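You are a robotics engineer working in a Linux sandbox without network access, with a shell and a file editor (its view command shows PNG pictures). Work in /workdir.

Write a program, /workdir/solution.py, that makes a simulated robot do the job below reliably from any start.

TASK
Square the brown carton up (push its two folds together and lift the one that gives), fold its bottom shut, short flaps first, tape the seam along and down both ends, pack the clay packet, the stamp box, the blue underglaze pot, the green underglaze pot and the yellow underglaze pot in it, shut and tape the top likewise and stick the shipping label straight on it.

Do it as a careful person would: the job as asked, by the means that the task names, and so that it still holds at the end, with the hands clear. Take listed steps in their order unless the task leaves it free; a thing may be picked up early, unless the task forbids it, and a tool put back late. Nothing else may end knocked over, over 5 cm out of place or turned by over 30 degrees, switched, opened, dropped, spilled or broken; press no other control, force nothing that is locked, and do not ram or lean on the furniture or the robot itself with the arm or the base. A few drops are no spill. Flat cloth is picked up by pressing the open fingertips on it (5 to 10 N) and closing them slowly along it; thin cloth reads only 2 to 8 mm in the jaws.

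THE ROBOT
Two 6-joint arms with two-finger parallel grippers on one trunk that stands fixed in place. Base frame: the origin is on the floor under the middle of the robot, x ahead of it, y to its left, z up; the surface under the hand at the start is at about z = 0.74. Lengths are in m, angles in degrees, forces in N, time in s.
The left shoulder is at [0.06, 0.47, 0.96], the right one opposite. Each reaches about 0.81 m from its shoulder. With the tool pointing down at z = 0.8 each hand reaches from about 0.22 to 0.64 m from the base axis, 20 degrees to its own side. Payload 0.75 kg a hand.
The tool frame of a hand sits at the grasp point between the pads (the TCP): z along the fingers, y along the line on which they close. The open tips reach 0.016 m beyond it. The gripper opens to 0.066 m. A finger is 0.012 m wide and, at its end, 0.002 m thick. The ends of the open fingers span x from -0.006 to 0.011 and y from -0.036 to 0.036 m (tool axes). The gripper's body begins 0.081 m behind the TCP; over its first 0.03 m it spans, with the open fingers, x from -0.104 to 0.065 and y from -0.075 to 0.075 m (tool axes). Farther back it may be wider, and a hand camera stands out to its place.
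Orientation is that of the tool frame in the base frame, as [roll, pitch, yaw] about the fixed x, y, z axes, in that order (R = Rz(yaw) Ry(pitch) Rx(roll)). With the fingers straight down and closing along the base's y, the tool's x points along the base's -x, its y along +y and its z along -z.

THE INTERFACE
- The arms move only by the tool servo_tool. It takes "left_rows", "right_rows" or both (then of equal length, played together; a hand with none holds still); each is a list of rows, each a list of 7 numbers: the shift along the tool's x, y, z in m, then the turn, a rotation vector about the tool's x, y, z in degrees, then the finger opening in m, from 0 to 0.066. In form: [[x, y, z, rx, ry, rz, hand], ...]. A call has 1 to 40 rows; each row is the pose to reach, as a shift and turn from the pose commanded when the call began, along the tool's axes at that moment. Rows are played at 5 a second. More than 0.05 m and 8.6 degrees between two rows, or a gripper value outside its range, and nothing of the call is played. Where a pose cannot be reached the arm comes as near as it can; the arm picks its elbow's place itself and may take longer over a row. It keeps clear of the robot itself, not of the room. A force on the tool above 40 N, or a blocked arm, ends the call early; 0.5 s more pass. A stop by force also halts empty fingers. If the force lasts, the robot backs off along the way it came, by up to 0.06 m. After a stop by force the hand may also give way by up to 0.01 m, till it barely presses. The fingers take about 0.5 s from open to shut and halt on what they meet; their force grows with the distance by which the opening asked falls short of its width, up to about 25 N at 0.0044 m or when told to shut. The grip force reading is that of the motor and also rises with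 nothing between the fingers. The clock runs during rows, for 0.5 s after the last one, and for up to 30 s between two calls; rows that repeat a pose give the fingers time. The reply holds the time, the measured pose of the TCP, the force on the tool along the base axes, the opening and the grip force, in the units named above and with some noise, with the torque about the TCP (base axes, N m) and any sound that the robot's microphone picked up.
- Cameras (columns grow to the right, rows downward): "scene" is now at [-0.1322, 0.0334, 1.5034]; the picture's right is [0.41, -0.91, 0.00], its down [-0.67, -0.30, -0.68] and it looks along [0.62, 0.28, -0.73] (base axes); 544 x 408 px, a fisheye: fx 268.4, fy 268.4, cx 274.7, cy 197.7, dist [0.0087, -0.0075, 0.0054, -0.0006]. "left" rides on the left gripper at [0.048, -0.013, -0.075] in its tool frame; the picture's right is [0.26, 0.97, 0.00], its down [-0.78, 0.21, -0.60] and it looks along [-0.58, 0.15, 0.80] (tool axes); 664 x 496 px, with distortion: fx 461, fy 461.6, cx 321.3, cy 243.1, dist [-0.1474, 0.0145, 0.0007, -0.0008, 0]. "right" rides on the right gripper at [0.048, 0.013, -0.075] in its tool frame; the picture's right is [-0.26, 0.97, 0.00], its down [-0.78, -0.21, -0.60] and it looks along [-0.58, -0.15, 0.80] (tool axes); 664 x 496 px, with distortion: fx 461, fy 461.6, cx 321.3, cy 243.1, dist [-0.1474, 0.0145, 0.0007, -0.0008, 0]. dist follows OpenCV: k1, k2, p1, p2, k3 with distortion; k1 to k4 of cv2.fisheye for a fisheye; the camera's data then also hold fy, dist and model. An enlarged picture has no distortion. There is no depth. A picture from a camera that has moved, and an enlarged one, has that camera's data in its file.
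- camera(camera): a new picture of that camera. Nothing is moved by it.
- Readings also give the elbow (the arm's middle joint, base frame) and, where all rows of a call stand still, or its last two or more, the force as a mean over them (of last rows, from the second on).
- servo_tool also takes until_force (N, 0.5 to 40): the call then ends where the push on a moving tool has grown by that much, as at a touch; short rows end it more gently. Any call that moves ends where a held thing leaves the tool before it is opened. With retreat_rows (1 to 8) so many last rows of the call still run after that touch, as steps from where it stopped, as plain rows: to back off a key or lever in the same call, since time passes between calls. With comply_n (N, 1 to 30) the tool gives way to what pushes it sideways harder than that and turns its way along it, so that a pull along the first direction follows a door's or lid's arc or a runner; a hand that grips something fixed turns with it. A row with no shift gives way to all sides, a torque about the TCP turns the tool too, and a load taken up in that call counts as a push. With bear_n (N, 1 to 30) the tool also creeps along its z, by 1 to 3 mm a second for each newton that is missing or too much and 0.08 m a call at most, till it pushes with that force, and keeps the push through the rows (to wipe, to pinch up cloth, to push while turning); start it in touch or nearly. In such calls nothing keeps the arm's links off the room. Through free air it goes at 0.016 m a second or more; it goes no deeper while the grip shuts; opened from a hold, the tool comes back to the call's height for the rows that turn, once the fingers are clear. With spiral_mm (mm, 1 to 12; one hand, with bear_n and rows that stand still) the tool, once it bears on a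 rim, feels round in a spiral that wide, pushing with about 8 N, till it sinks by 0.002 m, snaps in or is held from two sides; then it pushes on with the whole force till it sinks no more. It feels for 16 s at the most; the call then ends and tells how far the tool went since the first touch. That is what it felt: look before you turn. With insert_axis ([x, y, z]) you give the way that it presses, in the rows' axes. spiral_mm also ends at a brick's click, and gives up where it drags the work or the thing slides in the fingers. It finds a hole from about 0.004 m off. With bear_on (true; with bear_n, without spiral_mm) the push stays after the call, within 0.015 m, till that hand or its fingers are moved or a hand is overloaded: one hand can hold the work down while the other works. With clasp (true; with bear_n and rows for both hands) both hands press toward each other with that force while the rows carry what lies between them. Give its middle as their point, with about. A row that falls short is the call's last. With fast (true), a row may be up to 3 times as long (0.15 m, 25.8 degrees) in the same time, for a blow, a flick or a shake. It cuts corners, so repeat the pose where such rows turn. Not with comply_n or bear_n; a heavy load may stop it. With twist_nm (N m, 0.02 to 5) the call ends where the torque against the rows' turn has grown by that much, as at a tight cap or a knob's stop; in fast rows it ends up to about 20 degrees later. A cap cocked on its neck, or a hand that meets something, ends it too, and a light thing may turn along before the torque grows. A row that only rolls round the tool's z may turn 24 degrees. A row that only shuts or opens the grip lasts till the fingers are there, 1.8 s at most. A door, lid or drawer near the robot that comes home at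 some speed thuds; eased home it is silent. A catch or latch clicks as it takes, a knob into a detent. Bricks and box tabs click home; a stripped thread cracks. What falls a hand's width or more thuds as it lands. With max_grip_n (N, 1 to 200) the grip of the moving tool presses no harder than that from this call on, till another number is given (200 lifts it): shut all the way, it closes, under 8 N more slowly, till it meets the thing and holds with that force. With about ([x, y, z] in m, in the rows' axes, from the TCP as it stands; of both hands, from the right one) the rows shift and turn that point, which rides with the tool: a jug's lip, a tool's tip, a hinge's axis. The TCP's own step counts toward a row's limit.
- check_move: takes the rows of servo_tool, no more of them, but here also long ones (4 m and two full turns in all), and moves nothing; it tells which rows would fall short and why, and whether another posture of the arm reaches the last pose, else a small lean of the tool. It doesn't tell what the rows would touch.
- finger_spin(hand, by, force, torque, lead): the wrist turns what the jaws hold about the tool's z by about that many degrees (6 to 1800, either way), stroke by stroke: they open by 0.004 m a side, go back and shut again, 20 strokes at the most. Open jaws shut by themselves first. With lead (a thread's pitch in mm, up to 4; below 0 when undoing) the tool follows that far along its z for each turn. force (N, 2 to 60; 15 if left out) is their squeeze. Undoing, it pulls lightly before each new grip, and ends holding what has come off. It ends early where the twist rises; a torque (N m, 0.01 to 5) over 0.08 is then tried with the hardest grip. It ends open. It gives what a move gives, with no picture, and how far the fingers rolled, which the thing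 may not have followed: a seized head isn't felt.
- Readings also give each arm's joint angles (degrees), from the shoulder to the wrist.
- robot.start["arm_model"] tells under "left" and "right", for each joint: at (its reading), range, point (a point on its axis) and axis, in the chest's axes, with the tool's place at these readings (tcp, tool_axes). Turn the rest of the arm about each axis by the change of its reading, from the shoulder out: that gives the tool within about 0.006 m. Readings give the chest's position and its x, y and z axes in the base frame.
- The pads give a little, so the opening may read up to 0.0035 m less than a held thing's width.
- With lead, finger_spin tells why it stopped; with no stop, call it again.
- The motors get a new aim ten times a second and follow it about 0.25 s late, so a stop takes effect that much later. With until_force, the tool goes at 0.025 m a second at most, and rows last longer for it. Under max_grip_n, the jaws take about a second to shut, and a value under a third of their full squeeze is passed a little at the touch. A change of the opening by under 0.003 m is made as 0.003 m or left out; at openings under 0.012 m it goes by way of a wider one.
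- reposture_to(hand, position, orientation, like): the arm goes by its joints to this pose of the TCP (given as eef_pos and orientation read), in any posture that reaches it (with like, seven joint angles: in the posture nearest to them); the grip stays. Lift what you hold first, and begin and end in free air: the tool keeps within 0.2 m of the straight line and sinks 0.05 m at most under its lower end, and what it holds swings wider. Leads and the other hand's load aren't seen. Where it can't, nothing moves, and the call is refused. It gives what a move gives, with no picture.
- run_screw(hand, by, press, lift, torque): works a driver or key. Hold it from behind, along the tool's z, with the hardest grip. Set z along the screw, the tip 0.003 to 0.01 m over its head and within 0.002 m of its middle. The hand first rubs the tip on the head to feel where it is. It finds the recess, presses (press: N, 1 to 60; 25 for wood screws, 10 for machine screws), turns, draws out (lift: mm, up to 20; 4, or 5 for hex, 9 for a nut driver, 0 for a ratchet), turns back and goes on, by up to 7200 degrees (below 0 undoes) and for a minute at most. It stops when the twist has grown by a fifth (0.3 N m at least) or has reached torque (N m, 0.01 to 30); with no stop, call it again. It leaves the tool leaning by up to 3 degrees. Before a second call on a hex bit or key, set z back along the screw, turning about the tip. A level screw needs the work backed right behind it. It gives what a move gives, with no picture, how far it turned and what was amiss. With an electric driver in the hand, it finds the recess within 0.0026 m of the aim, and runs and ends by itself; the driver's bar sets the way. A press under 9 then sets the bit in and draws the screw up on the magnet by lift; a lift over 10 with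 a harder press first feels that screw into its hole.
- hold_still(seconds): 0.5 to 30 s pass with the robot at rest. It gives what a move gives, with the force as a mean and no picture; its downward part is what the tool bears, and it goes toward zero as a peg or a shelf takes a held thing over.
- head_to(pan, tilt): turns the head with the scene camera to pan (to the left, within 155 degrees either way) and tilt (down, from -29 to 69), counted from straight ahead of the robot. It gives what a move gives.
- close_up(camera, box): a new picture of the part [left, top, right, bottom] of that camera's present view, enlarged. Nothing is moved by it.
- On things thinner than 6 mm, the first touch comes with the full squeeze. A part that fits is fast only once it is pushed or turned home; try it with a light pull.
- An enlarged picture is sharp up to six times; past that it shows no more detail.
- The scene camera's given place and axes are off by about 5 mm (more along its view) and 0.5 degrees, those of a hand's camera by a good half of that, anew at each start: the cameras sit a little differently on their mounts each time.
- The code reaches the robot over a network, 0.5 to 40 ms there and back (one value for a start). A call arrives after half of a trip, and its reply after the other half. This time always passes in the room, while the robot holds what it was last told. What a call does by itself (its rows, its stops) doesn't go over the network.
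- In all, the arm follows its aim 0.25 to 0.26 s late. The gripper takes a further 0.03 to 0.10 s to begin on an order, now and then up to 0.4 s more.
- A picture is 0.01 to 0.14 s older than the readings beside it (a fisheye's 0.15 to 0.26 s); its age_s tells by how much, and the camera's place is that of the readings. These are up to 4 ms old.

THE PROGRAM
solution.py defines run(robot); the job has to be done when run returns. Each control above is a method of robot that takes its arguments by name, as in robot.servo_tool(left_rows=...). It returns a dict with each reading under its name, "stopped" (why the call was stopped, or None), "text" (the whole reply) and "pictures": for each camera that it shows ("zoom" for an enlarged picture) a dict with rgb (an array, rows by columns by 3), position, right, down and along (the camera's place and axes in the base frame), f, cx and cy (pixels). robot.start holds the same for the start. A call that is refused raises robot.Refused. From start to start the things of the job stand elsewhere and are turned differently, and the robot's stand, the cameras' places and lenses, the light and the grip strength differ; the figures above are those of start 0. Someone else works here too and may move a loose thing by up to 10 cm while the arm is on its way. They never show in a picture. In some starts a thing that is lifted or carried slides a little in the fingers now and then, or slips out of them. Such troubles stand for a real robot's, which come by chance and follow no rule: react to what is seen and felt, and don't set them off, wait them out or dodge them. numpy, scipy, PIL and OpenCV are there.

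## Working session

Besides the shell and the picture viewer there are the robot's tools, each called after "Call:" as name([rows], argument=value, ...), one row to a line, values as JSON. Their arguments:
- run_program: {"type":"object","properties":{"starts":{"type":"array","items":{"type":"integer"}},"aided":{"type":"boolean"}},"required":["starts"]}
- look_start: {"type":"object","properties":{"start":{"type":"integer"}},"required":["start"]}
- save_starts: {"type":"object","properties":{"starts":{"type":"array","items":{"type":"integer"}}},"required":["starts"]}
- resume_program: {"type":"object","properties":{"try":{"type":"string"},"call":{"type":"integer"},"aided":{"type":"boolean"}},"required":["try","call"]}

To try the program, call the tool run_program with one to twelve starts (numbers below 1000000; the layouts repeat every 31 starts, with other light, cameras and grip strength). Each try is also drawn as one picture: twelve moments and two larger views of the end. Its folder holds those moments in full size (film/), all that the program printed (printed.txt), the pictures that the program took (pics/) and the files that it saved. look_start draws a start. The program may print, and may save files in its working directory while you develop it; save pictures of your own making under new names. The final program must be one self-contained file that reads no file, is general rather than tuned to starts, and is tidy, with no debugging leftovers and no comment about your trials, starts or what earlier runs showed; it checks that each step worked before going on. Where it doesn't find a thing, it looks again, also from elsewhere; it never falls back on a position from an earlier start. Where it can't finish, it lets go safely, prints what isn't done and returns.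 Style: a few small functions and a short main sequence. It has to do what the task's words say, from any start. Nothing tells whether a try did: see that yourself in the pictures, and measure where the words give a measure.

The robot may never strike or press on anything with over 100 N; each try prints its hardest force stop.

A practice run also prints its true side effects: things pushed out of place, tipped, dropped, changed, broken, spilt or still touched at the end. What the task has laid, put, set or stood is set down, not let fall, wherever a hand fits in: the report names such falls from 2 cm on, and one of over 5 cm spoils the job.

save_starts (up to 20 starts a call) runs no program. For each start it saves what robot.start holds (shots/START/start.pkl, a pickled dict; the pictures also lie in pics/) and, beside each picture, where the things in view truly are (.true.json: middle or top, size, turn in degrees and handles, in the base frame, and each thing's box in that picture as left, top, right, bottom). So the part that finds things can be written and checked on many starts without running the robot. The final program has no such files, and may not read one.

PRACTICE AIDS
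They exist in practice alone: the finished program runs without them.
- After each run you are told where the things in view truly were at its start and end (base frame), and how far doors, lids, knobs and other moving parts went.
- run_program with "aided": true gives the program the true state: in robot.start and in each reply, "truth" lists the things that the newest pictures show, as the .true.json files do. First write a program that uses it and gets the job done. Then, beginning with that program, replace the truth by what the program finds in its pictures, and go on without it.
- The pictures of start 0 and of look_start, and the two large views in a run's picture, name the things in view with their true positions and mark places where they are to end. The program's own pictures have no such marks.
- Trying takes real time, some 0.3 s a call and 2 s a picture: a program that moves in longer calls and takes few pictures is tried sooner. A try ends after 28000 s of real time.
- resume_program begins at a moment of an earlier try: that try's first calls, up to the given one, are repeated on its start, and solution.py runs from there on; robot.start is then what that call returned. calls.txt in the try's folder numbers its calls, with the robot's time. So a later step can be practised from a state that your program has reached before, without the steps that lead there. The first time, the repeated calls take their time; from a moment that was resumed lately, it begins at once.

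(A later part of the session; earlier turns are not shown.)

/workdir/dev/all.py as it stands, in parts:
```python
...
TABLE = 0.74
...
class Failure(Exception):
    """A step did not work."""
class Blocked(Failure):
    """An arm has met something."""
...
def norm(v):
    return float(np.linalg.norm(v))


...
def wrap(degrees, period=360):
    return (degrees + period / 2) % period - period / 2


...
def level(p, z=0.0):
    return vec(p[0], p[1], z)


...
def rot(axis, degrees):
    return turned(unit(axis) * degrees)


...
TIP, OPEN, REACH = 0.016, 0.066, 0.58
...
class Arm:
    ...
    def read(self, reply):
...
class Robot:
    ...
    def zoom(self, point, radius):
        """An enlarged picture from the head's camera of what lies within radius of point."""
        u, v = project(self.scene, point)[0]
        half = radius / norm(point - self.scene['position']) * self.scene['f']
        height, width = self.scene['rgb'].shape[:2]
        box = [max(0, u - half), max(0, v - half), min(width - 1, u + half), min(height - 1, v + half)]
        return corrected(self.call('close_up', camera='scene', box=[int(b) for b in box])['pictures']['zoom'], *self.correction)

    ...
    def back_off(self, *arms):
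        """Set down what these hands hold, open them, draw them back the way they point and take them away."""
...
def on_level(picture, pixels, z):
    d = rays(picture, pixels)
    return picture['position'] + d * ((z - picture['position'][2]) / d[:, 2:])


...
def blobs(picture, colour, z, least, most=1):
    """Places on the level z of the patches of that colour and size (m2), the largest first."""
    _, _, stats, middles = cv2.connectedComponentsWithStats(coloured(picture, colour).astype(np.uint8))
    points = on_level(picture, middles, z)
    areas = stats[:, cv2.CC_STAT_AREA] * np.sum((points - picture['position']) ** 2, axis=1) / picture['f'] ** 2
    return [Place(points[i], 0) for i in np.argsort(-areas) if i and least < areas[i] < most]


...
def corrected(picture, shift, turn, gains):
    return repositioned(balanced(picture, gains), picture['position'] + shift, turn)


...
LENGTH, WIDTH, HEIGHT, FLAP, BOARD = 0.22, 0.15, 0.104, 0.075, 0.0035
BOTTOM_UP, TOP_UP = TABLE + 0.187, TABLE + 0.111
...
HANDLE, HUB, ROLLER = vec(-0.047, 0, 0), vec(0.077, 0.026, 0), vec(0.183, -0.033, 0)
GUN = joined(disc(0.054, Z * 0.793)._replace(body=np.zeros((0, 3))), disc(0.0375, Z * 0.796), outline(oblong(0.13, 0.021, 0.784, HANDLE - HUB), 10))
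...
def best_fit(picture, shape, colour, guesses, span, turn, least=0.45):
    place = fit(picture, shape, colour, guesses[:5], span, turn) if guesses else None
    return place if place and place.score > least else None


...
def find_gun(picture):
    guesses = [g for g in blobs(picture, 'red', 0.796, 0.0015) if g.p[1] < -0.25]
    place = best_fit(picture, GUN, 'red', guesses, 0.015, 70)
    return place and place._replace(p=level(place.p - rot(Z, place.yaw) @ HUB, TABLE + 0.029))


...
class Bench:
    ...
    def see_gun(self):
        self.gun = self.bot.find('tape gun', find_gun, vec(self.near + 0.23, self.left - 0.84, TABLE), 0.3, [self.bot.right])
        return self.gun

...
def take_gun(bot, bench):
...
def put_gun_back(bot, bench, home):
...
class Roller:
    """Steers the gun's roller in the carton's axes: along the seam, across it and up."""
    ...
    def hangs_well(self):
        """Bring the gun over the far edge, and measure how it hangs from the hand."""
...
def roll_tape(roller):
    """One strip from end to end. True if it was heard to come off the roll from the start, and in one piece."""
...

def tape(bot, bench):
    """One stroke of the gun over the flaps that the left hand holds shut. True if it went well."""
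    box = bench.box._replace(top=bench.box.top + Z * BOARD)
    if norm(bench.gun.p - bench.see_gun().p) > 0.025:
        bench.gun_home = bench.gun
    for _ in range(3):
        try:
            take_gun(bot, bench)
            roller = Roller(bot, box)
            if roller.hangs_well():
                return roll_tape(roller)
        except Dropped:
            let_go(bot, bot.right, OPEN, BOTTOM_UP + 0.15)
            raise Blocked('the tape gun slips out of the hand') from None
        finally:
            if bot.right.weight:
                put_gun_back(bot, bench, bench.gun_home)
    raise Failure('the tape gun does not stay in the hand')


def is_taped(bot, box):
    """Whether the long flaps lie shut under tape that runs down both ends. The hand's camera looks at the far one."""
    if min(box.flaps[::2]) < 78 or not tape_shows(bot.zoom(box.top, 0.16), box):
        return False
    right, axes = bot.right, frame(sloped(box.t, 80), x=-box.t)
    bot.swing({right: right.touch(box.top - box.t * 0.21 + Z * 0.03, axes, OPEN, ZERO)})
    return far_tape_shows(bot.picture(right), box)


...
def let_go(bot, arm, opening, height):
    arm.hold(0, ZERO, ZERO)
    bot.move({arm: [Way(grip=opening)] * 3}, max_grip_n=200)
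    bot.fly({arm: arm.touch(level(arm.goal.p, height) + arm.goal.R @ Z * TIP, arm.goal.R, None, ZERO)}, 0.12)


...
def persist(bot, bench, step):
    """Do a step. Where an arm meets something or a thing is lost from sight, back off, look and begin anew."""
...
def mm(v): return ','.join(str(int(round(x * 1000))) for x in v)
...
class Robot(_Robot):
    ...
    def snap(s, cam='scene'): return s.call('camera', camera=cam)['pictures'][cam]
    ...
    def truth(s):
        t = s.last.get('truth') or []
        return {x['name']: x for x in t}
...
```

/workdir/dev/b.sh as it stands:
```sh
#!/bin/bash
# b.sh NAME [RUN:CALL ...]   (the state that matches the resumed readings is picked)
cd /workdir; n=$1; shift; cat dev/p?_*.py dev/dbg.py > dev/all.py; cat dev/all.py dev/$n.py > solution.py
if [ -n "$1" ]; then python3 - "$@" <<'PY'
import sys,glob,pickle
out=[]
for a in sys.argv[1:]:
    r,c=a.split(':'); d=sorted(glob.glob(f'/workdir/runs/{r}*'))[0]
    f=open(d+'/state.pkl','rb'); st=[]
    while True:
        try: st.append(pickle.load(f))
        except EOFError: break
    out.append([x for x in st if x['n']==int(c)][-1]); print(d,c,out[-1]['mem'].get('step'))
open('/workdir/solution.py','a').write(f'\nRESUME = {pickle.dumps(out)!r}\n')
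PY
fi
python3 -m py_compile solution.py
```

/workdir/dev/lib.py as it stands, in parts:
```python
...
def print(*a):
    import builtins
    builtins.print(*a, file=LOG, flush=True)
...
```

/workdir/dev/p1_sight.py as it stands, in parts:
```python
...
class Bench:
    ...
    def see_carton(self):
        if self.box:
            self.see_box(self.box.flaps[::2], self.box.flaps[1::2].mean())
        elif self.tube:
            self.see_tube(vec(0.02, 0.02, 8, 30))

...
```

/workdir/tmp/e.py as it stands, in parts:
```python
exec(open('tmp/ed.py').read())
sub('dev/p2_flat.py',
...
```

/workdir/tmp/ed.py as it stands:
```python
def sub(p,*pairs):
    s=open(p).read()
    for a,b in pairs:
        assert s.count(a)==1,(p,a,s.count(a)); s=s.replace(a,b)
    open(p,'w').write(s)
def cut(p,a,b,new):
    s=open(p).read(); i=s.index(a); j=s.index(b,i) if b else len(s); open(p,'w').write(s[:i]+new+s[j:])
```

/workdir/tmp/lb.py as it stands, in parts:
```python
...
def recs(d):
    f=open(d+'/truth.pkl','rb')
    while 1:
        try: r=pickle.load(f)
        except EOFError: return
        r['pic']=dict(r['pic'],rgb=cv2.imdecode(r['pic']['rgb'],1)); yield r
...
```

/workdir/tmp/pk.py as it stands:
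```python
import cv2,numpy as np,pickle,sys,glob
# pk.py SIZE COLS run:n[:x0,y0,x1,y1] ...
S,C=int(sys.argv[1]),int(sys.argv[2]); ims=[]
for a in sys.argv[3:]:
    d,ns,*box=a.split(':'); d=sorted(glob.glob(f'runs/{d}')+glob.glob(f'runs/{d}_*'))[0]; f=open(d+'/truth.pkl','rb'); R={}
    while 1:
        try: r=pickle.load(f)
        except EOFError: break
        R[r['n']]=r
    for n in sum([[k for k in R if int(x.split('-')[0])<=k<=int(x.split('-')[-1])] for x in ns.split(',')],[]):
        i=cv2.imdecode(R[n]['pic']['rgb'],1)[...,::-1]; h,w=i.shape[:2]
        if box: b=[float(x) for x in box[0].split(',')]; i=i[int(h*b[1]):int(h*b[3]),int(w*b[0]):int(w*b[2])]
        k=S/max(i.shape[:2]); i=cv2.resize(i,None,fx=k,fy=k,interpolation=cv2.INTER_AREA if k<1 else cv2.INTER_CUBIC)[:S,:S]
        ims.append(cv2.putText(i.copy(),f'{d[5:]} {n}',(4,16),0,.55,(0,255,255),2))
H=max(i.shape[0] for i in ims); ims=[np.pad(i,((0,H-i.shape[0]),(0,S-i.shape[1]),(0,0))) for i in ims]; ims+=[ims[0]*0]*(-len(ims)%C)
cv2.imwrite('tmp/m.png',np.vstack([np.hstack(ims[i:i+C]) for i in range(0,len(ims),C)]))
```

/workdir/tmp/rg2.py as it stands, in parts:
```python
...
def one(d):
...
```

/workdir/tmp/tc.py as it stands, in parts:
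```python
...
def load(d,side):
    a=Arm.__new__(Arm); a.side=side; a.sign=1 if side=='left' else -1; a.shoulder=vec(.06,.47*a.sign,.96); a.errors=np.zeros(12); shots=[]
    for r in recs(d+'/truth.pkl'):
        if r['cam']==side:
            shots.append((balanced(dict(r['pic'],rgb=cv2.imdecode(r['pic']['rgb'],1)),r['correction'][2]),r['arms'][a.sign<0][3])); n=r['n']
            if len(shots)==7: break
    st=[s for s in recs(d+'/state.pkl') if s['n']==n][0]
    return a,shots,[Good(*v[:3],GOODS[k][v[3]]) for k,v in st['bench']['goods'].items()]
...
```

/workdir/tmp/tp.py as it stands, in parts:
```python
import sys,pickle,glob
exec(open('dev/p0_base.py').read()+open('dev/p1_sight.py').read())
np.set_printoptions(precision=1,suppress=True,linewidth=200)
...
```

```bash
cd /workdir && cat dev/p3_flaps.py && sed -n 1,60p dev/p5_items.py
```

```text
# ---------------------------------------------------------------- the flaps

# The angles at which the far and the near flap stand while the carton is packed.
LAID_OUT = (-62, -13)


def hook(arm, hinge, way, angle, radius, R, opening, force, gap):
    """The jaws astride a flap that is bent toward way by angle, the hind fingertip gap behind its middle."""
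    behind = Z * sin(angle) - way * cos(angle)
    ahead = R[:, 1] * np.sign(R[:, 1] @ way)
    tip = hinge + (Z * cos(angle) + way * sin(angle)) * radius + behind * gap
    return arm.touch(tip + ahead * opening / 2, R, opening, -behind * force)


def on_short_flaps(bot, box, angle, radius, slope, opening, force=0, gap=0.004):
    hinge = box.top - Z * 0.004 + box.s * 0.008
    return {arm: hook(arm, hinge + box.t * arm.sign * LENGTH / 2, -box.t * arm.sign, angle, radius,
                      rot(box.t, -6) @ frame(sloped(-box.t * arm.sign, slope), x=-box.s), opening, force, gap)
            for arm in bot.arms}


def astride_long_flap(arm, box, angle, radius, roll, opening, gap=0.0, force=0):
    """The left hand on the far flap or the right one on the near flap, which is bent outward by angle."""
    R = rot(np.cross(Z, box.s), roll * arm.sign) @ frame(sloped(-box.t * arm.sign, 73 - 7 * arm.sign), x=box.t * arm.sign)
    return hook(arm, box.top + box.s * arm.sign * WIDTH / 2 + box.t * 0.05, box.s * arm.sign, angle, radius, R, opening, force, gap)


def outside_long_flap(arm, box, angle, radius, force=0):
    """The left hand's shut fingers on the far flap; the right hand faces the near one, its fingers side by side."""
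    along, behind = (Z * cos(a) - box.s * arm.sign * sin(a) for a in (angle, angle - 90))
    if arm.sign > 0:
        lean, slope = np.interp(angle, (-10, 40), (25, 0)), np.interp(angle, (-10, 30), (63, 56))
        R, opening = rot(np.cross(Z, box.s), lean) @ frame(sloped(-box.t, slope), x=box.t), 0
    else:
        R, opening = frame(sloped(box.s, np.interp(angle, (-70, -15), (76, 56))), x=-Z), 0.06
    return arm.touch(box.top + box.t * (0.005 + 0.007 * arm.sign) + box.s * arm.sign * WIDTH / 2 + along * radius + behind * 0.006, R, opening, -behind * force)


def bear(bot, ways, forces):
    """Go to ways(forces), adding to each hand's force for as long as its soft arm lags. The forces that it took."""
    for _ in range(4):
        goals = ways(*forces)
        bot.move(goals, 0.05)
        lags = np.array([(goals[arm].p - arm.p) @ unit(goals[arm].push) if arm in goals else 0 for arm in bot.arms])
        bot.snap(); bot.st(bot.bench.box, ii(forces) + ' ' + mm(lags))
        forces = np.clip(forces + np.clip(lags * 200, -3, 3), 1, 15)
        if lags.max() < 0.009:
            break
    return forces


def spread_long_flaps(bot, box):
    """Pinch both long flaps and bend them a little outward, so that the short ones pass between them."""
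    def ways(*poses):
        return {arm: [astride_long_flap(arm, box, *pose) for pose in poses] for arm in bot.arms}

    bot.swing({arm: astride_long_flap(arm, box, 0, 0.125, 0, 0.06, 0.03) for arm in bot.arms})
    bot.fly(ways((0, 0.042, 0, 0.06, 0.03)), 0.1)
    bot.move(ways(*[(0, 0.042, 0, opening, opening / 2) for opening in (0.04, 0.025, 0.012, 0, 0, 0)],
                  *[(angle, 0.042, angle, 0) for angle in (12, 24, 36, 36, 36)]), 0.06)
    bot.fly(ways((18, 0.042, 18, 0), (16, 0.042, 16, 0.03, 0.015), (16, 0.042, 16, 0.06, 0.03), (12, 0.125, 12, 0.06, 0.03)), 0.1)


def lay_far_flap_out(bot, box):
    """The right hand holds the carton by the root of the near flap, while the left one presses the far flap flat."""
    left, right = bot.arms
    far, near = (partial(astride_long_flap, arm, box) for arm in bot.arms)
    start, lean = -box.flaps[0], 8

    def pressing(angle, force, _=0):
        backing = near(lean, 0.016, lean, 0)._replace(push=-box.s * force * cos(angle) - Z * 5)
        return {left: far(angle, 0.053, 0, 0.048, 0, force), right: backing}

    bot.swing({left: far(0, 0.125, 0, 0.06, 0.015), right: near(lean, 0.125, lean, 0.06, 0.03)})
    bot.fly({left: far(start, 0.053, 0, 0.06, 0.018), right: near(lean, 0.016, lean, 0.06, 0.03)}, 0.1)
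    pinch = [near(lean, 0.016, lean, opening, opening / 2) for opening in (0.04, 0.025, 0.012, 0, 0, 0)]
    bot.move({left: far(start, 0.053, 0, 0.048, 0.004), right: pinch}, 0.06)
    if right.width > 0.009:
        raise Blocked('the near flap is not between the fingertips')
    forces = vec(7, 0)
    for angle in (36, 54, 72, 88, 104):
        forces = bear(bot, partial(pressing, angle), forces)
    bot.call('hold_still', seconds=5)
    bot.move({left: [far(80, 0.054, 0, 0.05, 0.006, 3), far(52, 0.056, 0, 0.05, 0.018)], right: Way(push=ZERO)}, 0.1)
    bot.move({right: [near(lean, 0.016, lean, opening, opening / 2) for opening in (0.02, 0.05, 0.05)]})
    bot.fly({left: far(30, 0.125, 0, 0.05, 0.018), right: near(lean, 0.125, lean, 0.05, 0.025)}, 0.1)


def fold_short_flaps(bot, box):
    """Fold both short flaps far into the carton and hold them till they spring back no farther than level."""
    bot.swing(on_short_flaps(bot, box, 0, 0.125, 75, 0.06, gap=0.032))
    bot.fly(on_short_flaps(bot, box, 0, 0.052, 75, 0.06, gap=0.032))
    inward = ((0, 0.054, 72, 0.046, 0, 0.018), (0, 0.054, 70, 0.046, 1), (30, 0.054, 64, 0.046, 2),
              (55, 0.054, 60, 0.046, 2), (75, 0.052, 60, 0.044, 2), (92, 0.046, 64, 0.02, 3),
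              (120, 0.04, 76, 0.014, 3), (145, 0.038, 86, 0.014, 4), (170, 0.038, 94, 0.014, 6))
    bot.move(together([on_short_flaps(bot, box, *pose) for pose in inward]), 0.06)
    bot.call('hold_still', seconds=8)
    bot.angles(); bot.zoom(box.top, .25)
    bot.move(together([on_short_flaps(bot, box, angle, radius, slope, 0.014, 0, 0.012) for angle, radius, slope in
                       ((140, 0.038, 86), (105, 0.035, 76), (40, 0.06, 72), (10, 0.125, 72))]))


def fold_long_flaps(bot, box):
    """Get under both long flaps from outside. The left hand backs the carton while the near flap is shut."""
    left, right = bot.arms
    far, near = (partial(outside_long_flap, arm, box) for arm in bot.arms)
    under_far, under_near = np.minimum(box.flaps[::2], 0) - 25
    back = partial(far, -10, 0.02 if box.flaps[0] < 15 else -0.008)
    outside = {left: far(min(under_far, -60), 0.104), right: near(min(under_near, -60), 0.104)}
    bot.swing({arm: way._replace(p=level(way.p, box.top[2] + 0.125)) for arm, way in outside.items()})
    bot.fly(outside, 0.1)
    bot.move({left: [far(under_far, 0.06), far(-15, 0.056, 1), back(1)], right: [near(under_near, 0.06), near(-15, 0.057, 1)]}, 0.06)
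    forces = vec(7, 6)
    for angle in (12, 38):
        forces = bear(bot, lambda backing, force: {left: back(backing), right: near(angle, 0.057, force)}, forces)
        forces[0] = max(forces[0], 7)
    bot.move({left: [back(forces[0] * 0.6), back(0), far(-15, 0.056)], right: [near(62, 0.053, 5), near(92, 0.046, 11)]}, 0.05)
    forces = vec(6, 0)
    for angle in (10, 35, 60):
        forces = bear(bot, lambda force, _: {left: far(angle, 0.057, force)}, forces)
    bot.move({left: far(92, 0.052, 9)}, 0.05)
    bot.snap(); bot.st(box)
    bot.call('hold_still', seconds=6)
    bot.move({left: [far(75, 0.05), far(35, 0.055), far(0, 0.12)]})


def hold_long_flaps(bot, box):
    """The left hand comes down astride the seam and holds both flaps shut."""
    left = bot.left
    R = frame(sloped(-box.t, 56), x=box.t)
    ways = [hook(left, box.top + box.s * WIDTH / 2 + box.t * 0.08, -box.s, angle, radius, R, 0.048, force, gap)
            for angle, radius, force, gap in ((20, 0.11, 0, 0.01), (40, 0.056, 0, 0.01), (65, 0.052, 1, 0.004), (90, 0.051, 5, 0.004), (90, 0.051, 11, 0.004))]
    bot.fly({left: ways[0]})
    bot.fly({left: ways[1]}, 0.08)
    bot.move({left: ways[2:]}, 0.05)


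def spread_bottom(bot, bench):
    bring_to(bot, bench, bench.station(BOTTOM_UP), 0)
    spread_long_flaps(bot, bench.box)
    bring_to(bot, bench, bench.station(BOTTOM_UP), -15)


def flare(bot, bench):
    """Take the open carton to where the left hand reaches into it, and bend its flaps out of the way."""
    goal = bench.packing_place()
    nearer = goal.t * (0.352 - goal.top[0]) * 1.1
    bring_to(bot, bench, goal, bench.box.flaps[::2])
    if max(bench.box.flaps[::2]) > -8:
        spread_long_flaps(bot, bench.box._replace(top=bench.box.top + nearer))
    for _ in range(3):
        box = bench.see_box(-13, 0)
        lay_far_flap_out(bot, box._replace(top=box.top + nearer))
        box = bench.see_box(LAID_OUT, 0)
        if -73 < box.flaps[0] < -48:  # an upright flap looks like one that is bent out farther still
            break
    else:
        raise Failure('the far flap does not stay open')
    pinch_short_flaps(bot, bot.arms, box, 0)
    carry(bot, box, goal, 0)
    bend_short_flaps(bot, goal, 0, 85)
    bot.call('hold_still', seconds=5)
    bend_short_flaps(bot, goal, 85, 50)
    bench.box = goal._replace(flaps=vec(LAID_OUT[0], -50, LAID_OUT[1], -50))
    let_go_of_short_flaps(bot, [bot.left], goal, 50)


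def bring_back(bot, bench):
    """Raise the short flaps again and take the full carton to the station."""
    box, goal = bench.see_box(LAID_OUT, -50), bench.station(TOP_UP)
    pinch_short_flaps(bot, bot.arms, box, 50)
    bend_short_flaps(bot, box, 50, 0)
    carry(bot, box, goal, 0, 2)
    let_go_of_short_flaps(bot, bot.arms, goal, 0)
    bench.box = goal
    bring_to(bot, bench, goal, LAID_OUT, -12)


def shut_short_flaps(bot, bench):
    for _ in range(3):
        fold_short_flaps(bot, bench.box)
        if min(bench.see_box(bench.box.flaps[::2], 92).flaps[1::2]) > 78:
            return
    raise Failure('the short flaps do not stay down')


def shut_long_flaps(bot, bench):
    """Fold the long flaps, which the left hand goes on holding."""
    right = bot.right
    for _ in range(4):
        if min(bench.box.flaps[::2]) > 70:
            hold_long_flaps(bot, bench.box)
        else:
            fold_long_flaps(bot, bench.box)
            box = bench.see_box((55, 90), 90, free=())
            tip = right.tip() - box.top
            if box.flaps[0] > 25 and box.flaps[2] > 72 and tip @ box.s > -0.055 and tip[2] < 0.025:
                hold_long_flaps(bot, box)
            bot.fly({right: [Way(push=ZERO), Way(right.goal.p + Z * 0.02), Way(right.goal.p - box.s * 0.12 + Z * 0.1)]})
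        if bot.left.goal.push[2] < -5 and min(bench.see_box(90, 90, free=[right]).flaps[::2]) > 76:
            return
        bench.see_box(np.minimum(bench.box.flaps[::2], 50), 92)
    raise Failure('the long flaps do not shut')


# ---------------------------------------------------------------- the goods

CARRY_HEIGHT, PARKED = TABLE + 0.14, 0.345

# The way of each just over the carton's floor (along the seam, across it); it pushes the one before to the end wall.
# The flat goods lie at the ends, so that the short flaps have room to fold in.
PACKING = {'clay packet': [(-0.042, 0.014)],
           'stamp box': [(0.03, 0.016), (-0.029, 0.016), (0.05, 0.016)],
           'blue pot': [(-0.014, 0.016), (0.033, 0.016), (0.025, 0.049)],
           'green pot': [(-0.016, 0.005), (-0.033, 0.014), (-0.027, 0.032)],
           'yellow pot': [(0.018, 0)]}

# Points on the outside of the open hand (tool axes): the fingers, the rail and the two cameras.
HAND_POINTS = np.array([(x, y * side, z) for side in (1, -1) for x, y, z in (
    (0, 0.036, 0.016), (0, 0.046, -0.012), (0, 0.056, -0.04), (0.02, 0.075, -0.07), (-0.02, 0.075, -0.07),
    (0.065, 0.025, -0.063), (-0.104, 0.025, -0.096))])

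# How a hand takes a good: its closing line turned from the good's width, its lean about that line, and its roll.
Grasp = namedtuple('Grasp', 'arm twist lean roll')


def grasp_way(grasp, good, grip=None):
    toward = azimuth(good.p - grasp.arm.shoulder)
    closing = heading(toward + 90 + wrap(good.yaw + grasp.twist - toward - 90, 180))
    R = rot(closing, grasp.lean) @ rot(np.cross(Z, closing), grasp.roll) @ frame(-Z, closing)
    return Way(level(good.p, TABLE + good.kind.grasp), R, grip)


def within_reach(arm, way):
    return arm.reaches(way) and arm.reaches(way._replace(p=level(way.p, CARRY_HEIGHT)))


def choose_grasp(bench, name, arms):
    """The most upright grasp that is within reach and keeps clear of the neighbours."""
    good, blocks, pot = bench.goods[name], bench.blocks(name), is_round(bench.goods[name].kind)

    def awkwardness(g):
        return abs(g.lean) + 3 * abs(g.roll) + (0 if pot else 1.5 * abs(g.twist)) + 35 * arms.index(g.arm)

    options = product(arms, range(-90, 90, 15) if pot else range(-16, 17, 8), range(-40, 41, 5), [0] if pot else range(-16, 17, 4))
    best, lowest = None, np.inf
    for grasp in sorted(map(Grasp._make, options), key=awkwardness):
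        if awkwardness(grasp) > lowest:
            break
        way = grasp_way(grasp, good)
        if within_reach(grasp.arm, way):
            crowding = max(0, 0.012 - clearance(way.p + HAND_POINTS @ way.R.T, blocks))
            cost = awkwardness(grasp) + 3000 * crowding + 2 * abs(way.R[0, 1])
            if cost < lowest:
                best, lowest = grasp, cost
    if best is None:
        raise Failure(f'the {name} is out of reach')
    return best


def travel(bot, arm, way, height):
    """Up to that height, and on it to over way."""
    if arm.goal.p[2] < height - 0.005:
```

```bash
cd /workdir && python3 - <<'E'
import pickle
for d in ('153_start158','153_start160','154_start158'):
    f=open(f'runs/{d}/truth.pkl','rb'); R=[]
    while 1:
        try: R.append(pickle.load(f))
        except EOFError: break
    last=None
    for r in R[-30:]:
        g=[t for t in (r['truth'] or []) if 'gun' in t['name']]
        print(d,r['n'],r['cam'],g and {k:g[0].get(k) for k in('centre','yaw','tilt','handles')})
E
```

```text
153_start158 393 left []
153_start158 398 zoom []
153_start158 409 zoom {'centre': [0.535, -0.52, 0.769], 'yaw': 10.0, 'tilt': 0, 'handles': [[0.445, -0.553, 0.769]]}
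153_start158 418 zoom {'centre': [0.535, -0.52, 0.769], 'yaw': 10.0, 'tilt': 0, 'handles': [[0.445, -0.553, 0.769]]}
153_start158 423 zoom []
153_start158 427 zoom {'centre': [0.535, -0.52, 0.769], 'yaw': 10.0, 'tilt': 0, 'handles': [[0.445, -0.553, 0.769]]}
153_start158 432 scene []
153_start158 434 scene []
153_start158 437 scene []
153_start158 439 scene []
153_start158 441 scene []
153_start158 443 scene []
153_start158 446 zoom []
153_start158 453 zoom []
153_start158 454 zoom []
153_start158 469 zoom {'centre': [0.518, -0.417, 0.769], 'yaw': 174.0, 'tilt': 0, 'handles': [[0.613, -0.41, 0.769]]}
153_start158 474 scene []
153_start158 476 scene []
153_start158 479 scene []
153_start158 481 scene []
153_start158 483 scene []
153_start158 485 scene []
153_start158 488 zoom []
153_start158 495 zoom []
153_start158 496 zoom []
153_start158 505 zoom []
153_start158 514 zoom []
153_start158 523 zoom []
153_start158 532 zoom []
153_start158 541 zoom []
153_start160 557 zoom []
153_start160 562 scene []
153_start160 564 scene []
153_start160 567 scene []
153_start160 569 scene []
153_start160 571 scene []
153_start160 573 scene []
153_start160 576 zoom []
153_start160 583 zoom []
153_start160 584 zoom []
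153_start160 586 scene []
153_start160 587 zoom []
153_start160 589 scene []
153_start160 590 zoom []
153_start160 594 zoom []
153_start160 595 zoom []
153_start160 603 zoom []
153_start160 608 scene []
153_start160 610 scene []
153_start160 613 scene []
153_start160 615 scene []
153_start160 617 scene []
153_start160 619 scene []
153_start160 622 zoom []
153_start160 629 zoom []
153_start160 630 zoom []
153_start160 632 scene []
153_start160 633 zoom []
153_start160 635 scene []
153_start160 636 zoom []
154_start158 463 zoom {'centre': [0.586, -0.513, 0.951], 'yaw': 10.0, 'tilt': 52, 'handles': [[0.532, -0.54, 1.025]]}
154_start158 465 zoom {'centre': [0.56, -0.471, 0.985], 'yaw': 49.0, 'tilt': 46, 'handles': [[0.529, -0.534, 1.05]]}
154_start158 467 zoom {'centre': [0.52, -0.444, 1.021], 'yaw': 80.0, 'tilt': 39, 'handles': [[0.524, -0.521, 1.078]]}
154_start158 469 zoom {'centre': [0.478, -0.432, 1.049], 'yaw': 107.0, 'tilt': 38, 'handles': [[0.516, -0.497, 1.107]]}
154_start158 471 zoom {'centre': [0.442, -0.432, 1.068], 'yaw': 132.0, 'tilt': 43, 'handles': [[0.5, -0.47, 1.133]]}
154_start158 473 zoom {'centre': [0.412, -0.438, 1.081], 'yaw': 160.0, 'tilt': 51, 'handles': [[0.472, -0.442, 1.155]]}
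154_start158 475 zoom []
154_start158 477 zoom []
```

```bash
cd /workdir && python3 tmp/pk.py 500 3 153_start158:469,496,541 153_start160:587,630,636
```

```text
(no output)
```

View /workdir/tmp/m.png

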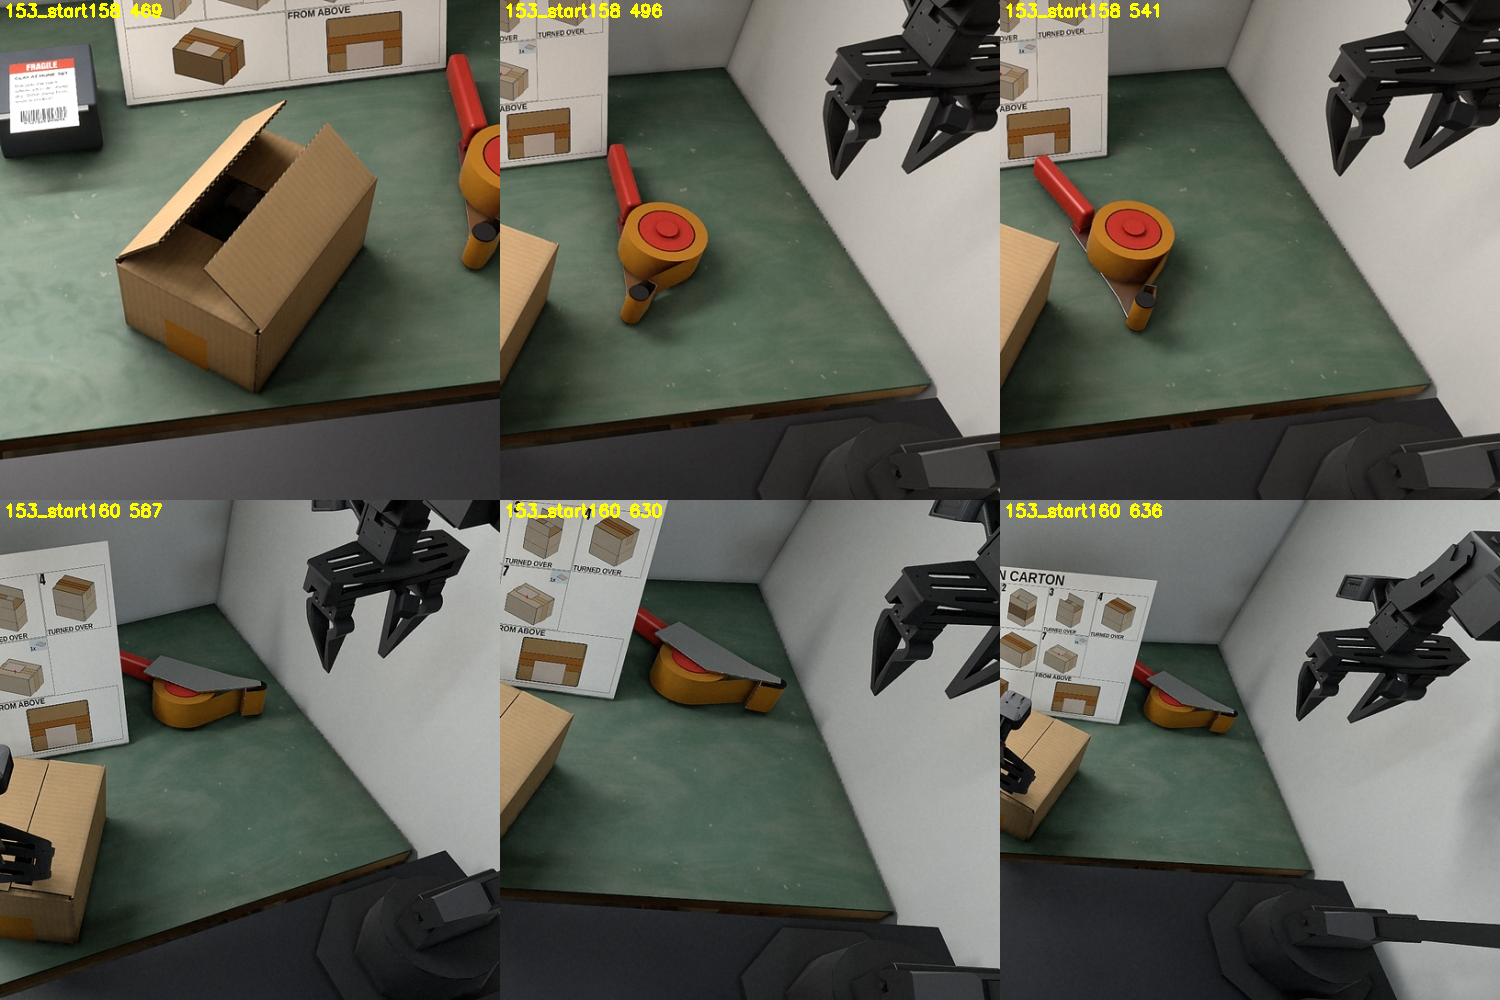

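```bash
cd /workdir && sed -n 58,244p dev/p5_items.py; grep -n "Dropped" dev/p*.py
```

```text
def travel(bot, arm, way, height):
    """Up to that height, and on it to over way."""
    if arm.goal.p[2] < height - 0.005:
        bot.fly({arm: arm.touch(level(arm.goal.p, height) + arm.goal.R @ Z * TIP, arm.goal.R)})
    bot.swing({arm: way._replace(p=level(way.p, height))})


def holds(arm, kind):
    return -0.008 < arm.width - kind.width < 0.005


def look_closely(bot, arm, way, name, good, height):
    travel(bot, arm, way, height)
    bot.fly({arm: Way(way.p - way.R @ vec(-0.012, 0, 0.04) + Z * abs(way.R[2, 0]) * 0.03)})
    seen = fit_good(bot.picture(arm), GOODS[name], [good], 0.02, good.kind)
    log('   seen', name, seen and (mm(seen.p - good.p), round(seen.yaw - good.yaw), round(seen.score, 2), seen.kind.height))
    return seen


def lift(bot, arm, way, kind, height):
    """Close the jaws at way. True if they come up with a thing of that kind."""
    bot.fly({arm: way._replace(p=way.p - way.R @ Z * 0.04)}, 0.1)
    if not bot.gets_through({arm: way}, 0.06, until_force=22) or norm(arm.p - way.p) > 0.012:
        log('   off', arm)
        return False
    arm.trim(0.5)
    bot.move({arm: [Way(grip=0)] * 6}, max_grip_n=18)
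    log('   grip', arm.width)
    if not holds(arm, kind):
        return False
    arm.hold(kind.weight, ZERO, ZERO)
    drawn = way.p - way.R @ Z * 0.04
    bot.move({arm: [Way(drawn), Way(level(drawn, height))]}, 0.12)
    return holds(arm, kind)


def let_go(bot, arm, opening, height):
    arm.hold(0, ZERO, ZERO)
    bot.move({arm: [Way(grip=opening)] * 3}, max_grip_n=200)
    bot.fly({arm: arm.touch(level(arm.goal.p, height) + arm.goal.R @ Z * TIP, arm.goal.R, None, ZERO)}, 0.12)


def pick(bot, bench, name, arms, height):
    """The grasp, and how far the hand found the good from where the head's camera sees it."""
    for attempt in range(8):
        good, grasp = bench.goods[name], choose_grasp(bench, name, arms)
        arm, way = grasp.arm, grasp_way(grasp, good, OPEN)
        seen = look_closely(bot, arm, way, name, good, height) or (attempt > 1 and good)
        if seen and (seen.kind is not good.kind or norm(seen.p - good.p) > 0.016):
            bench.goods[name] = seen
        elif seen and lift(bot, arm, Way(level(seen.p, way.p[2]), rot(Z, seen.yaw - good.yaw) @ way.R), good.kind, height):
            return grasp, seen.p - good.p
        else:
            let_go(bot, arm, OPEN, height)
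            bot.rest(arm)
            bench.see_good(name)
    raise Failure(f'the {name} cannot be picked up')


def set_down(bot, arm, kind, point, height):
    for _ in range(3):
        if bot.gets_through({arm: Way(point - Z * 0.002)}, 0.04, until_force=14) or arm.p[2] < point[2] + 0.013:
            break
    log('   down', arm)
    let_go(bot, arm, kind.width + 0.008, height)


def look_for_dropped(bot, bench, name):
    for arm in bot.arms:
        if arm.weight:
            bench.goods[name] = bench.goods[name]._replace(p=level(arm.p, TABLE))
            let_go(bot, arm, OPEN, max(arm.p[2], TOP_UP + 0.12))
            bot.rest(arm)
    bench.see_good(name)


def parking_spots(bench):
    """Along the near edge, to the left of where the carton will be handled."""
    for y in (0.54, 0.45, 0.36, 0.63):
        near = max(0.275, bench.near + (0.035 if y < bench.left + 0.04 else -0.08))
        yield from (vec(x, y, TABLE) for x in np.arange(near, bench.near + 0.25, 0.01))


def handover_spots(bench):
    """Beside the flat carton, the nearest to the left arm first."""
    spots = [vec(x, y, TABLE) for x in np.arange(bench.near + 0.05, 0.56, 0.02) for y in np.arange(-0.14, 0.16, 0.02)]
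    flat = Block(bench.flat.p, bench.flat.yaw, 0.38, 0.26, 0.01)
    return sorted((p for p in spots if clearance(p, [flat]) > 0.05), key=lambda p: norm(p - bench.bot.left.shoulder))


def choose_spot(bench, name, grasp, held):
    """A free spot, and the waypoint that stands the good on it."""
    arm, kind, blocks = grasp.arm, bench.goods[name].kind, bench.blocks(name)
    room = np.array([(x * 0.053, y * (kind.length / 2 + 0.015), 0.01) for x, y in product(np.linspace(-1, 1, 7), repeat=2)])
    upright = rot(held[:, 1] * (1, 1, 0), grasp.lean) @ frame(-Z, held[:, 1])
    parking = product((90, -90, 0, 180), parking_spots(bench)) if arm.sign > 0 else []
    nearer = ((azimuth(held[:, 1]) + turn, spot) for spot in handover_spots(bench) for turn in (0, 20, -20, 40, -40))
    for yaw, spot in chain(parking, nearer):
        way = Way(level(spot, TABLE + kind.grasp), rot(Z, yaw - azimuth(held[:, 1])) @ upright)
        if within_reach(arm, way) and clearance(spot + room @ rot(Z, -yaw), blocks) > 0:
            return Good(spot, yaw, 1, kind), way
    raise Failure(f'there is no room for the {name}')


def shift(bot, bench, name):
    """Carry one of the goods to a parking spot, or with the right hand to where the left one reaches it."""
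    grasp, _ = pick(bot, bench, name, bot.arms, CARRY_HEIGHT)
    arm = grasp.arm
    good, way = choose_spot(bench, name, grasp, arm.goal.R)
    travel(bot, arm, way, CARRY_HEIGHT)
    bot.fly({arm: Way(way.p + Z * 0.02)}, 0.1)
    set_down(bot, arm, good.kind, way.p, CARRY_HEIGHT)
    bench.goods[name] = good
    if good.p[1] < PARKED:
        bot.rest(arm)
        bench.see_good(name)


def clear_the_table(bot, bench):
    """Stand the goods aside, the nearest to the left arm first."""
    for _ in range(12):
        waiting = [name for name, good in bench.goods.items() if good.p[1] < PARKED]
        if not waiting:
            return
        name = min(waiting, key=lambda name: norm(bench.goods[name].p - bot.left.shoulder))
        try:
            shift(bot, bench, name)
        except Dropped:
            look_for_dropped(bot, bench, name)
        except Blocked:
            bot.back_off(*bot.arms)
            bench.see_good(name)
    raise Failure('the goods cannot be stood aside')


def reach_in(bot, path):
    """Lower the left hand's load at the first point, if it can, and take it along path; higher, if it catches."""
    left = bot.left
    if not bot.gets_through({left: Way(path[0] + Z * 0.07)}, 0.12):
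        return False
    left.trim()
    if not bot.gets_through({left: Way(path[0] + Z * 0.013)}, 0.05) or left.p[2] > path[0][2] + 0.025:
        log('   on top', left)
        return False
    for up in (0.02, 0.028):
        bot.gets_through({left: [Way(point + Z * up) for point in path for _ in range(3)]}, 0.05)
        log('   in', left)
        if norm((left.p - path[-1])[:2]) < 0.014:
            break
    return True


def pack(bot, bench, name):
    left, height = bot.left, TOP_UP + 0.12
    bench.see_good(name)
    _, offset = pick(bot, bench, name, [left], height)
    kind = bench.goods[name].kind
    for aside in ((0, 0), (0.012, -0.008), (-0.012, -0.008)):
        box = bench.see_box(LAID_OUT, -50, free=())
        path = [level(box.top + offset * 0.8 + box.t * t + box.s * s, TABLE + 0.01 + kind.grasp) for t, s in PACKING[name]]
        path[0] += box.t * aside[0] + box.s * aside[1]
        travel(bot, left, Way(path[0], frame(-Z, x=-box.s)), height)
        if reach_in(bot, path):
            return set_down(bot, left, kind, path[-1], height)
    if left.p[2] > TOP_UP - 0.02:
        raise Failure(f'the {name} does not go into the carton')
    bot.move({left: Way(left.p)})
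    let_go(bot, left, kind.width + 0.008, height)


def pack_all(bot, bench):
    """The left hand packs, while the right one holds the carton by a flap."""
    for name, _ in product(PACKING, range(4)):
        try:
            if name in bench.goods:
                pack(bot, bench, name)
                del bench.goods[name]
        except Dropped:
            if clearance(level(bot.left.p, TABLE), [Block(bench.box.top, azimuth(bench.box.t), LENGTH, WIDTH, HEIGHT)]) < -0.01:
                let_go(bot, bot.left, bench.goods.pop(name).kind.width, TOP_UP + 0.12)
            else:
                look_for_dropped(bot, bench, name)
        except Blocked:
            bot.back_off(bot.left)
    if bench.goods:
        raise Failure('the goods keep slipping')
    let_go_of_short_flaps(bot, [bot.right], bench.box, 50)
dev/p0_base.py:37:class Dropped(Failure):
dev/p0_base.py:269:                raise Dropped('a thing slipped out of the hand')
dev/p4_tape.py:54:    with suppress(Dropped):
dev/p4_tape.py:256:        except Dropped:
dev/p5_items.py:185:        except Dropped:
dev/p5_items.py:235:        except Dropped:
```

```bash
cd /workdir && python3 - <<'E'
exec(open('tmp/ed.py').read())
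sub('dev/p1_sight.py',("""    guesses = [g for g in blobs(picture, 'red', 0.796, 0.0015) if g.p[1] < -0.25]
    place = best_fit(picture, GUN, 'red', guesses, 0.015, 70)
""","""    guesses = [g for g in blobs(picture, 'red', 0.796, 0.0015) if g.p[1] < -0.18]
    place = best_fit(picture, GUN, 'red', guesses, 0.015, 180)
"""))
cut('dev/p4_tape.py','def tape(bot, bench):','def is_taped(bot, box):','''def stroke(bot, bench):
    """One stroke of the gun over the flaps that the left hand holds shut. True if it went well."""
    box = bench.box._replace(top=bench.box.top + Z * BOARD)
    for _ in range(3):
        try:
            take_gun(bot, bench)
            roller = Roller(bot, box)
            if roller.hangs_well():
                return roll_tape(roller)
        finally:
            if bot.right.weight and bot.right.width > 0.015:
                put_gun_back(bot, bench, bench.gun_home)
    raise Failure('the tape gun does not stay in the hand')


def tape(bot, bench):
    """A gun that someone has moved has a new home; one that has been dropped keeps its old one."""
    last, gun = bench.gun, bench.see_gun()
    if last and norm(last.p - gun.p) > 0.025:
        bench.gun_home = gun
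    try:
        return stroke(bot, bench)
    except Dropped:
        bench.gun = None
        let_go(bot, bot.right, OPEN, BOTTOM_UP + 0.15)
        raise Blocked('the tape gun slips out of the hand') from None


''')
E
sed -n 240,292p dev/p4_tape.py; cat tmp/rg2.py | head -40; cat dev/p?_*.py dev/dbg.py > dev/all.py
```

```text
    bot.fly({left: [Way(push=ZERO), Way(drawn), Way(grip=0.05), Way(drawn + Z * 0.07 + Y * 0.12)]}, 0.1)
    log('   strip', whole)
    return whole


def stroke(bot, bench):
    """One stroke of the gun over the flaps that the left hand holds shut. True if it went well."""
    box = bench.box._replace(top=bench.box.top + Z * BOARD)
    for _ in range(3):
        try:
            take_gun(bot, bench)
            roller = Roller(bot, box)
            if roller.hangs_well():
                return roll_tape(roller)
        finally:
            if bot.right.weight and bot.right.width > 0.015:
                put_gun_back(bot, bench, bench.gun_home)
    raise Failure('the tape gun does not stay in the hand')


def tape(bot, bench):
    """A gun that someone has moved has a new home; one that has been dropped keeps its old one."""
    last, gun = bench.gun, bench.see_gun()
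    if last and norm(last.p - gun.p) > 0.025:
        bench.gun_home = gun
    try:
        return stroke(bot, bench)
    except Dropped:
        bench.gun = None
        let_go(bot, bot.right, OPEN, BOTTOM_UP + 0.15)
        raise Blocked('the tape gun slips out of the hand') from None


def is_taped(bot, box):
    """Whether the long flaps lie shut under tape that runs down both ends. The hand's camera looks at the far one."""
    if min(box.flaps[::2]) < 78 or not tape_shows(bot.zoom(box.top, 0.16), box):
        return False
    right, axes = bot.right, frame(sloped(box.t, 80), x=-box.t)
    bot.swing({right: right.touch(box.top - box.t * 0.21 + Z * 0.03, axes, OPEN, ZERO)})
    return far_tape_shows(bot.picture(right), box)


def seal(bot, bench):
    """Shut the long flaps and tape them, till a whole strip holds them."""
    for strips in range(1, 5):
        slide_to(bot, bench, bench.station(bench.box.top[2]))
        shut_long_flaps(bot, bench)
        whole, box = tape(bot, bench), bench.see_box(90, 90)
        if (whole or strips > 2) and is_taped(bot, box):
            return
    raise Failure('the tape does not hold')
import sys,pickle,glob,cv2,os,numpy as np
sys.path[:0]=['dev','tmp']
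from all import *
from lb import recs
from multiprocessing import Pool
def one(d):
    k=0
    for r in recs(d):
        if r['n']>7: return
        if r['cam']=='scene' and k==0: scene=corrected(r['pic'],*calibration(r['pic'])); near,left=find_table(scene)
        if r['cam']!='zoom' or not r['truth']: continue
        k+=1; p=corrected(r['pic'],*r['correction']); T={x['name']:x for x in r['truth']}
        if r['n']==5 and k==2: g=find_gun(p); gs=g and round(g.score,2)
        if r['n']==6 and k==3: g=find_flat(p,near,left); fs=g and round(g.score,2)
        if r['n']==7 and k==4:
            c=np.array(T['stamp box']['centre']); lab=np.array(T['shipping label']['centre'])
            al=lambda q:0.2<q[0]<near+.43 and -.35<q[1]<left and norm((q-lab)[:2])>.07
            _, _, stats, middles = cv2.connectedComponentsWithStats(coloured(p,'orange').astype(np.uint8))
            pts=on_level(p,middles,TABLE+.03); ar=stats[:,4]*np.sum((pts-p['position'])**2,1)/p['f']**2
            i=max((i for i in range(1,len(ar)) if norm(pts[i]-c)<.07),key=lambda i:ar[i])
            E={n:find_good(p,GOODS[n][:1],al) for n in GOODS}
            return d[5:],round(ar[i]*1e4,1),mm((pts[i]-c)[:2]),gs,fs,{n:e and (round(norm((e.p-T[n.replace(' pot',' underglaze pot')]['centre'])[:2])*1000),round(float(e.score),2)) for n,e in E.items()}
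D=[d for d in glob.glob('runs/1[0-9][0-9]_start*') if os.path.exists(d+'/truth.pkl')]
res=[r for r in Pool(2).map(one,D) if r]; print(len(res))
for r in sorted(res,key=lambda r:r[1])[:6]: print(*r[:3],r[5]['stamp box'])
print('gun',sorted(float(r[3]) for r in res)[:5],'flat',sorted(float(r[4]) for r in res)[:5])
for n in GOODS: print(n,sorted((r[5][n][1],r[0]) for r in res)[:3],max(r[5][n][0] for r in res))
```

```bash
cd /workdir && cat > tmp/rg3.py <<'E'
import sys,pickle,glob,cv2,os,time,numpy as np
sys.path[:0]=['dev','tmp']
from all import *
from lb import recs
from multiprocessing import Pool
def old(picture):
    guesses = [g for g in blobs(picture, 'red', 0.796, 0.0015) if g.p[1] < -0.25]
    place = best_fit(picture, GUN, 'red', guesses, 0.015, 70)
    return place and place._replace(p=level(place.p - rot(Z, place.yaw) @ HUB, TABLE + 0.029))
def one(d):
    out=[]
    for r in recs(d):
        if r['cam']!='zoom' or r['correction'] is None: continue
        p=corrected(r['pic'],*r['correction'])
        c=on_level(p,[(p['rgb'].shape[1]/2,p['rgb'].shape[0]/2)],TABLE)[0]
        if c[1]>-0.36: continue
        t0=time.time(); a=old(p); t1=time.time(); b=find_gun(p); t2=time.time()
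        out.append((d[5:],r['n'],a,b,t1-t0,t2-t1))
    return out
D=[d for d in glob.glob('runs/1[3-5][0-9]_start*') if os.path.exists(d+'/truth.pkl')]
res=sum(Pool(2).map(one,D),[]); print(len(D),len(res),np.mean([r[4] for r in res]),np.mean([r[5] for r in res]))
for d,n,a,b,*_ in res:
    if bool(a)!=bool(b) or a and (norm(a.p-b.p)>.003 or abs(wrap(a.yaw-b.yaw))>1.5): print(d,n,a and (mm(a.p),round(a.yaw),round(a.score,2)),b and (mm(b.p),round(b.yaw),round(b.score,2)))
print(sorted(round(float(r[3].score),2) for r in res if r[3])[:10])
E
time timeout 560 python3 tmp/rg3.py
```

```text
107 572 0.2126664402601602 0.37553076102183414
153_start158 496 ('410,-388,769', -45, np.float64(0.47)) ('562,-405,769', 175, np.float64(0.73))
153_start158 505 ('408,-389,769', -41, np.float64(0.47)) ('559,-392,769', 181, np.float64(0.73))
153_start158 514 ('408,-381,769', -34, np.float64(0.47)) ('559,-365,769', -171, np.float64(0.74))
153_start158 523 ('408,-378,769', -30, np.float64(0.48)) ('557,-352,769', -167, np.float64(0.73))
153_start158 532 ('410,-375,769', -28, np.float64(0.48)) ('557,-343,769', -164, np.float64(0.74))
153_start158 541 ('410,-372,769', -25, np.float64(0.47)) ('555,-331,769', -161, np.float64(0.73))
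150_start1077 225 ('1127,-514,769', -29, np.float64(0.46)) ('1127,-513,769', -37, np.float64(0.46))
134_start95 205 ('1113,-490,769', -28, np.float64(0.46)) None
150_start1113 221 None ('1155,-445,769', 151, np.float64(0.45))
154_start158 475 ('957,-854,769', -28, np.float64(0.48)) ('934,-818,769', 127, np.float64(0.46))
141_start127 248 ('1144,-501,769', -24, np.float64(0.47)) None
[0.45, 0.45, 0.46, 0.46, 0.46, 0.46, 0.64, 0.64, 0.64, 0.64]
real	4m16.156s
user	7m53.247s
sys	0m20.308s
```

```bash
cd /workdir && python3 - <<'E'
exec(open('tmp/ed.py').read())
sub('dev/p1_sight.py',("best_fit(picture, GUN, 'red', guesses, 0.015, 180)","best_fit(picture, GUN, 'red', guesses, 0.015, 180, 0.55)"))
E
cat > dev/e201.py <<'E'
def main(b):
    b.quiet=True; B=b.bench; B.gun=None
    b.back_off(*b.arms); B.see_carton()
    persist(b,B,seal); b.zoom(B.gun_home.p,.3); persist(b,B,stick_label); b.snap()
E
dev/b.sh e201 153_start158:465
```

```text
/workdir/runs/153_start158 465 long2
```

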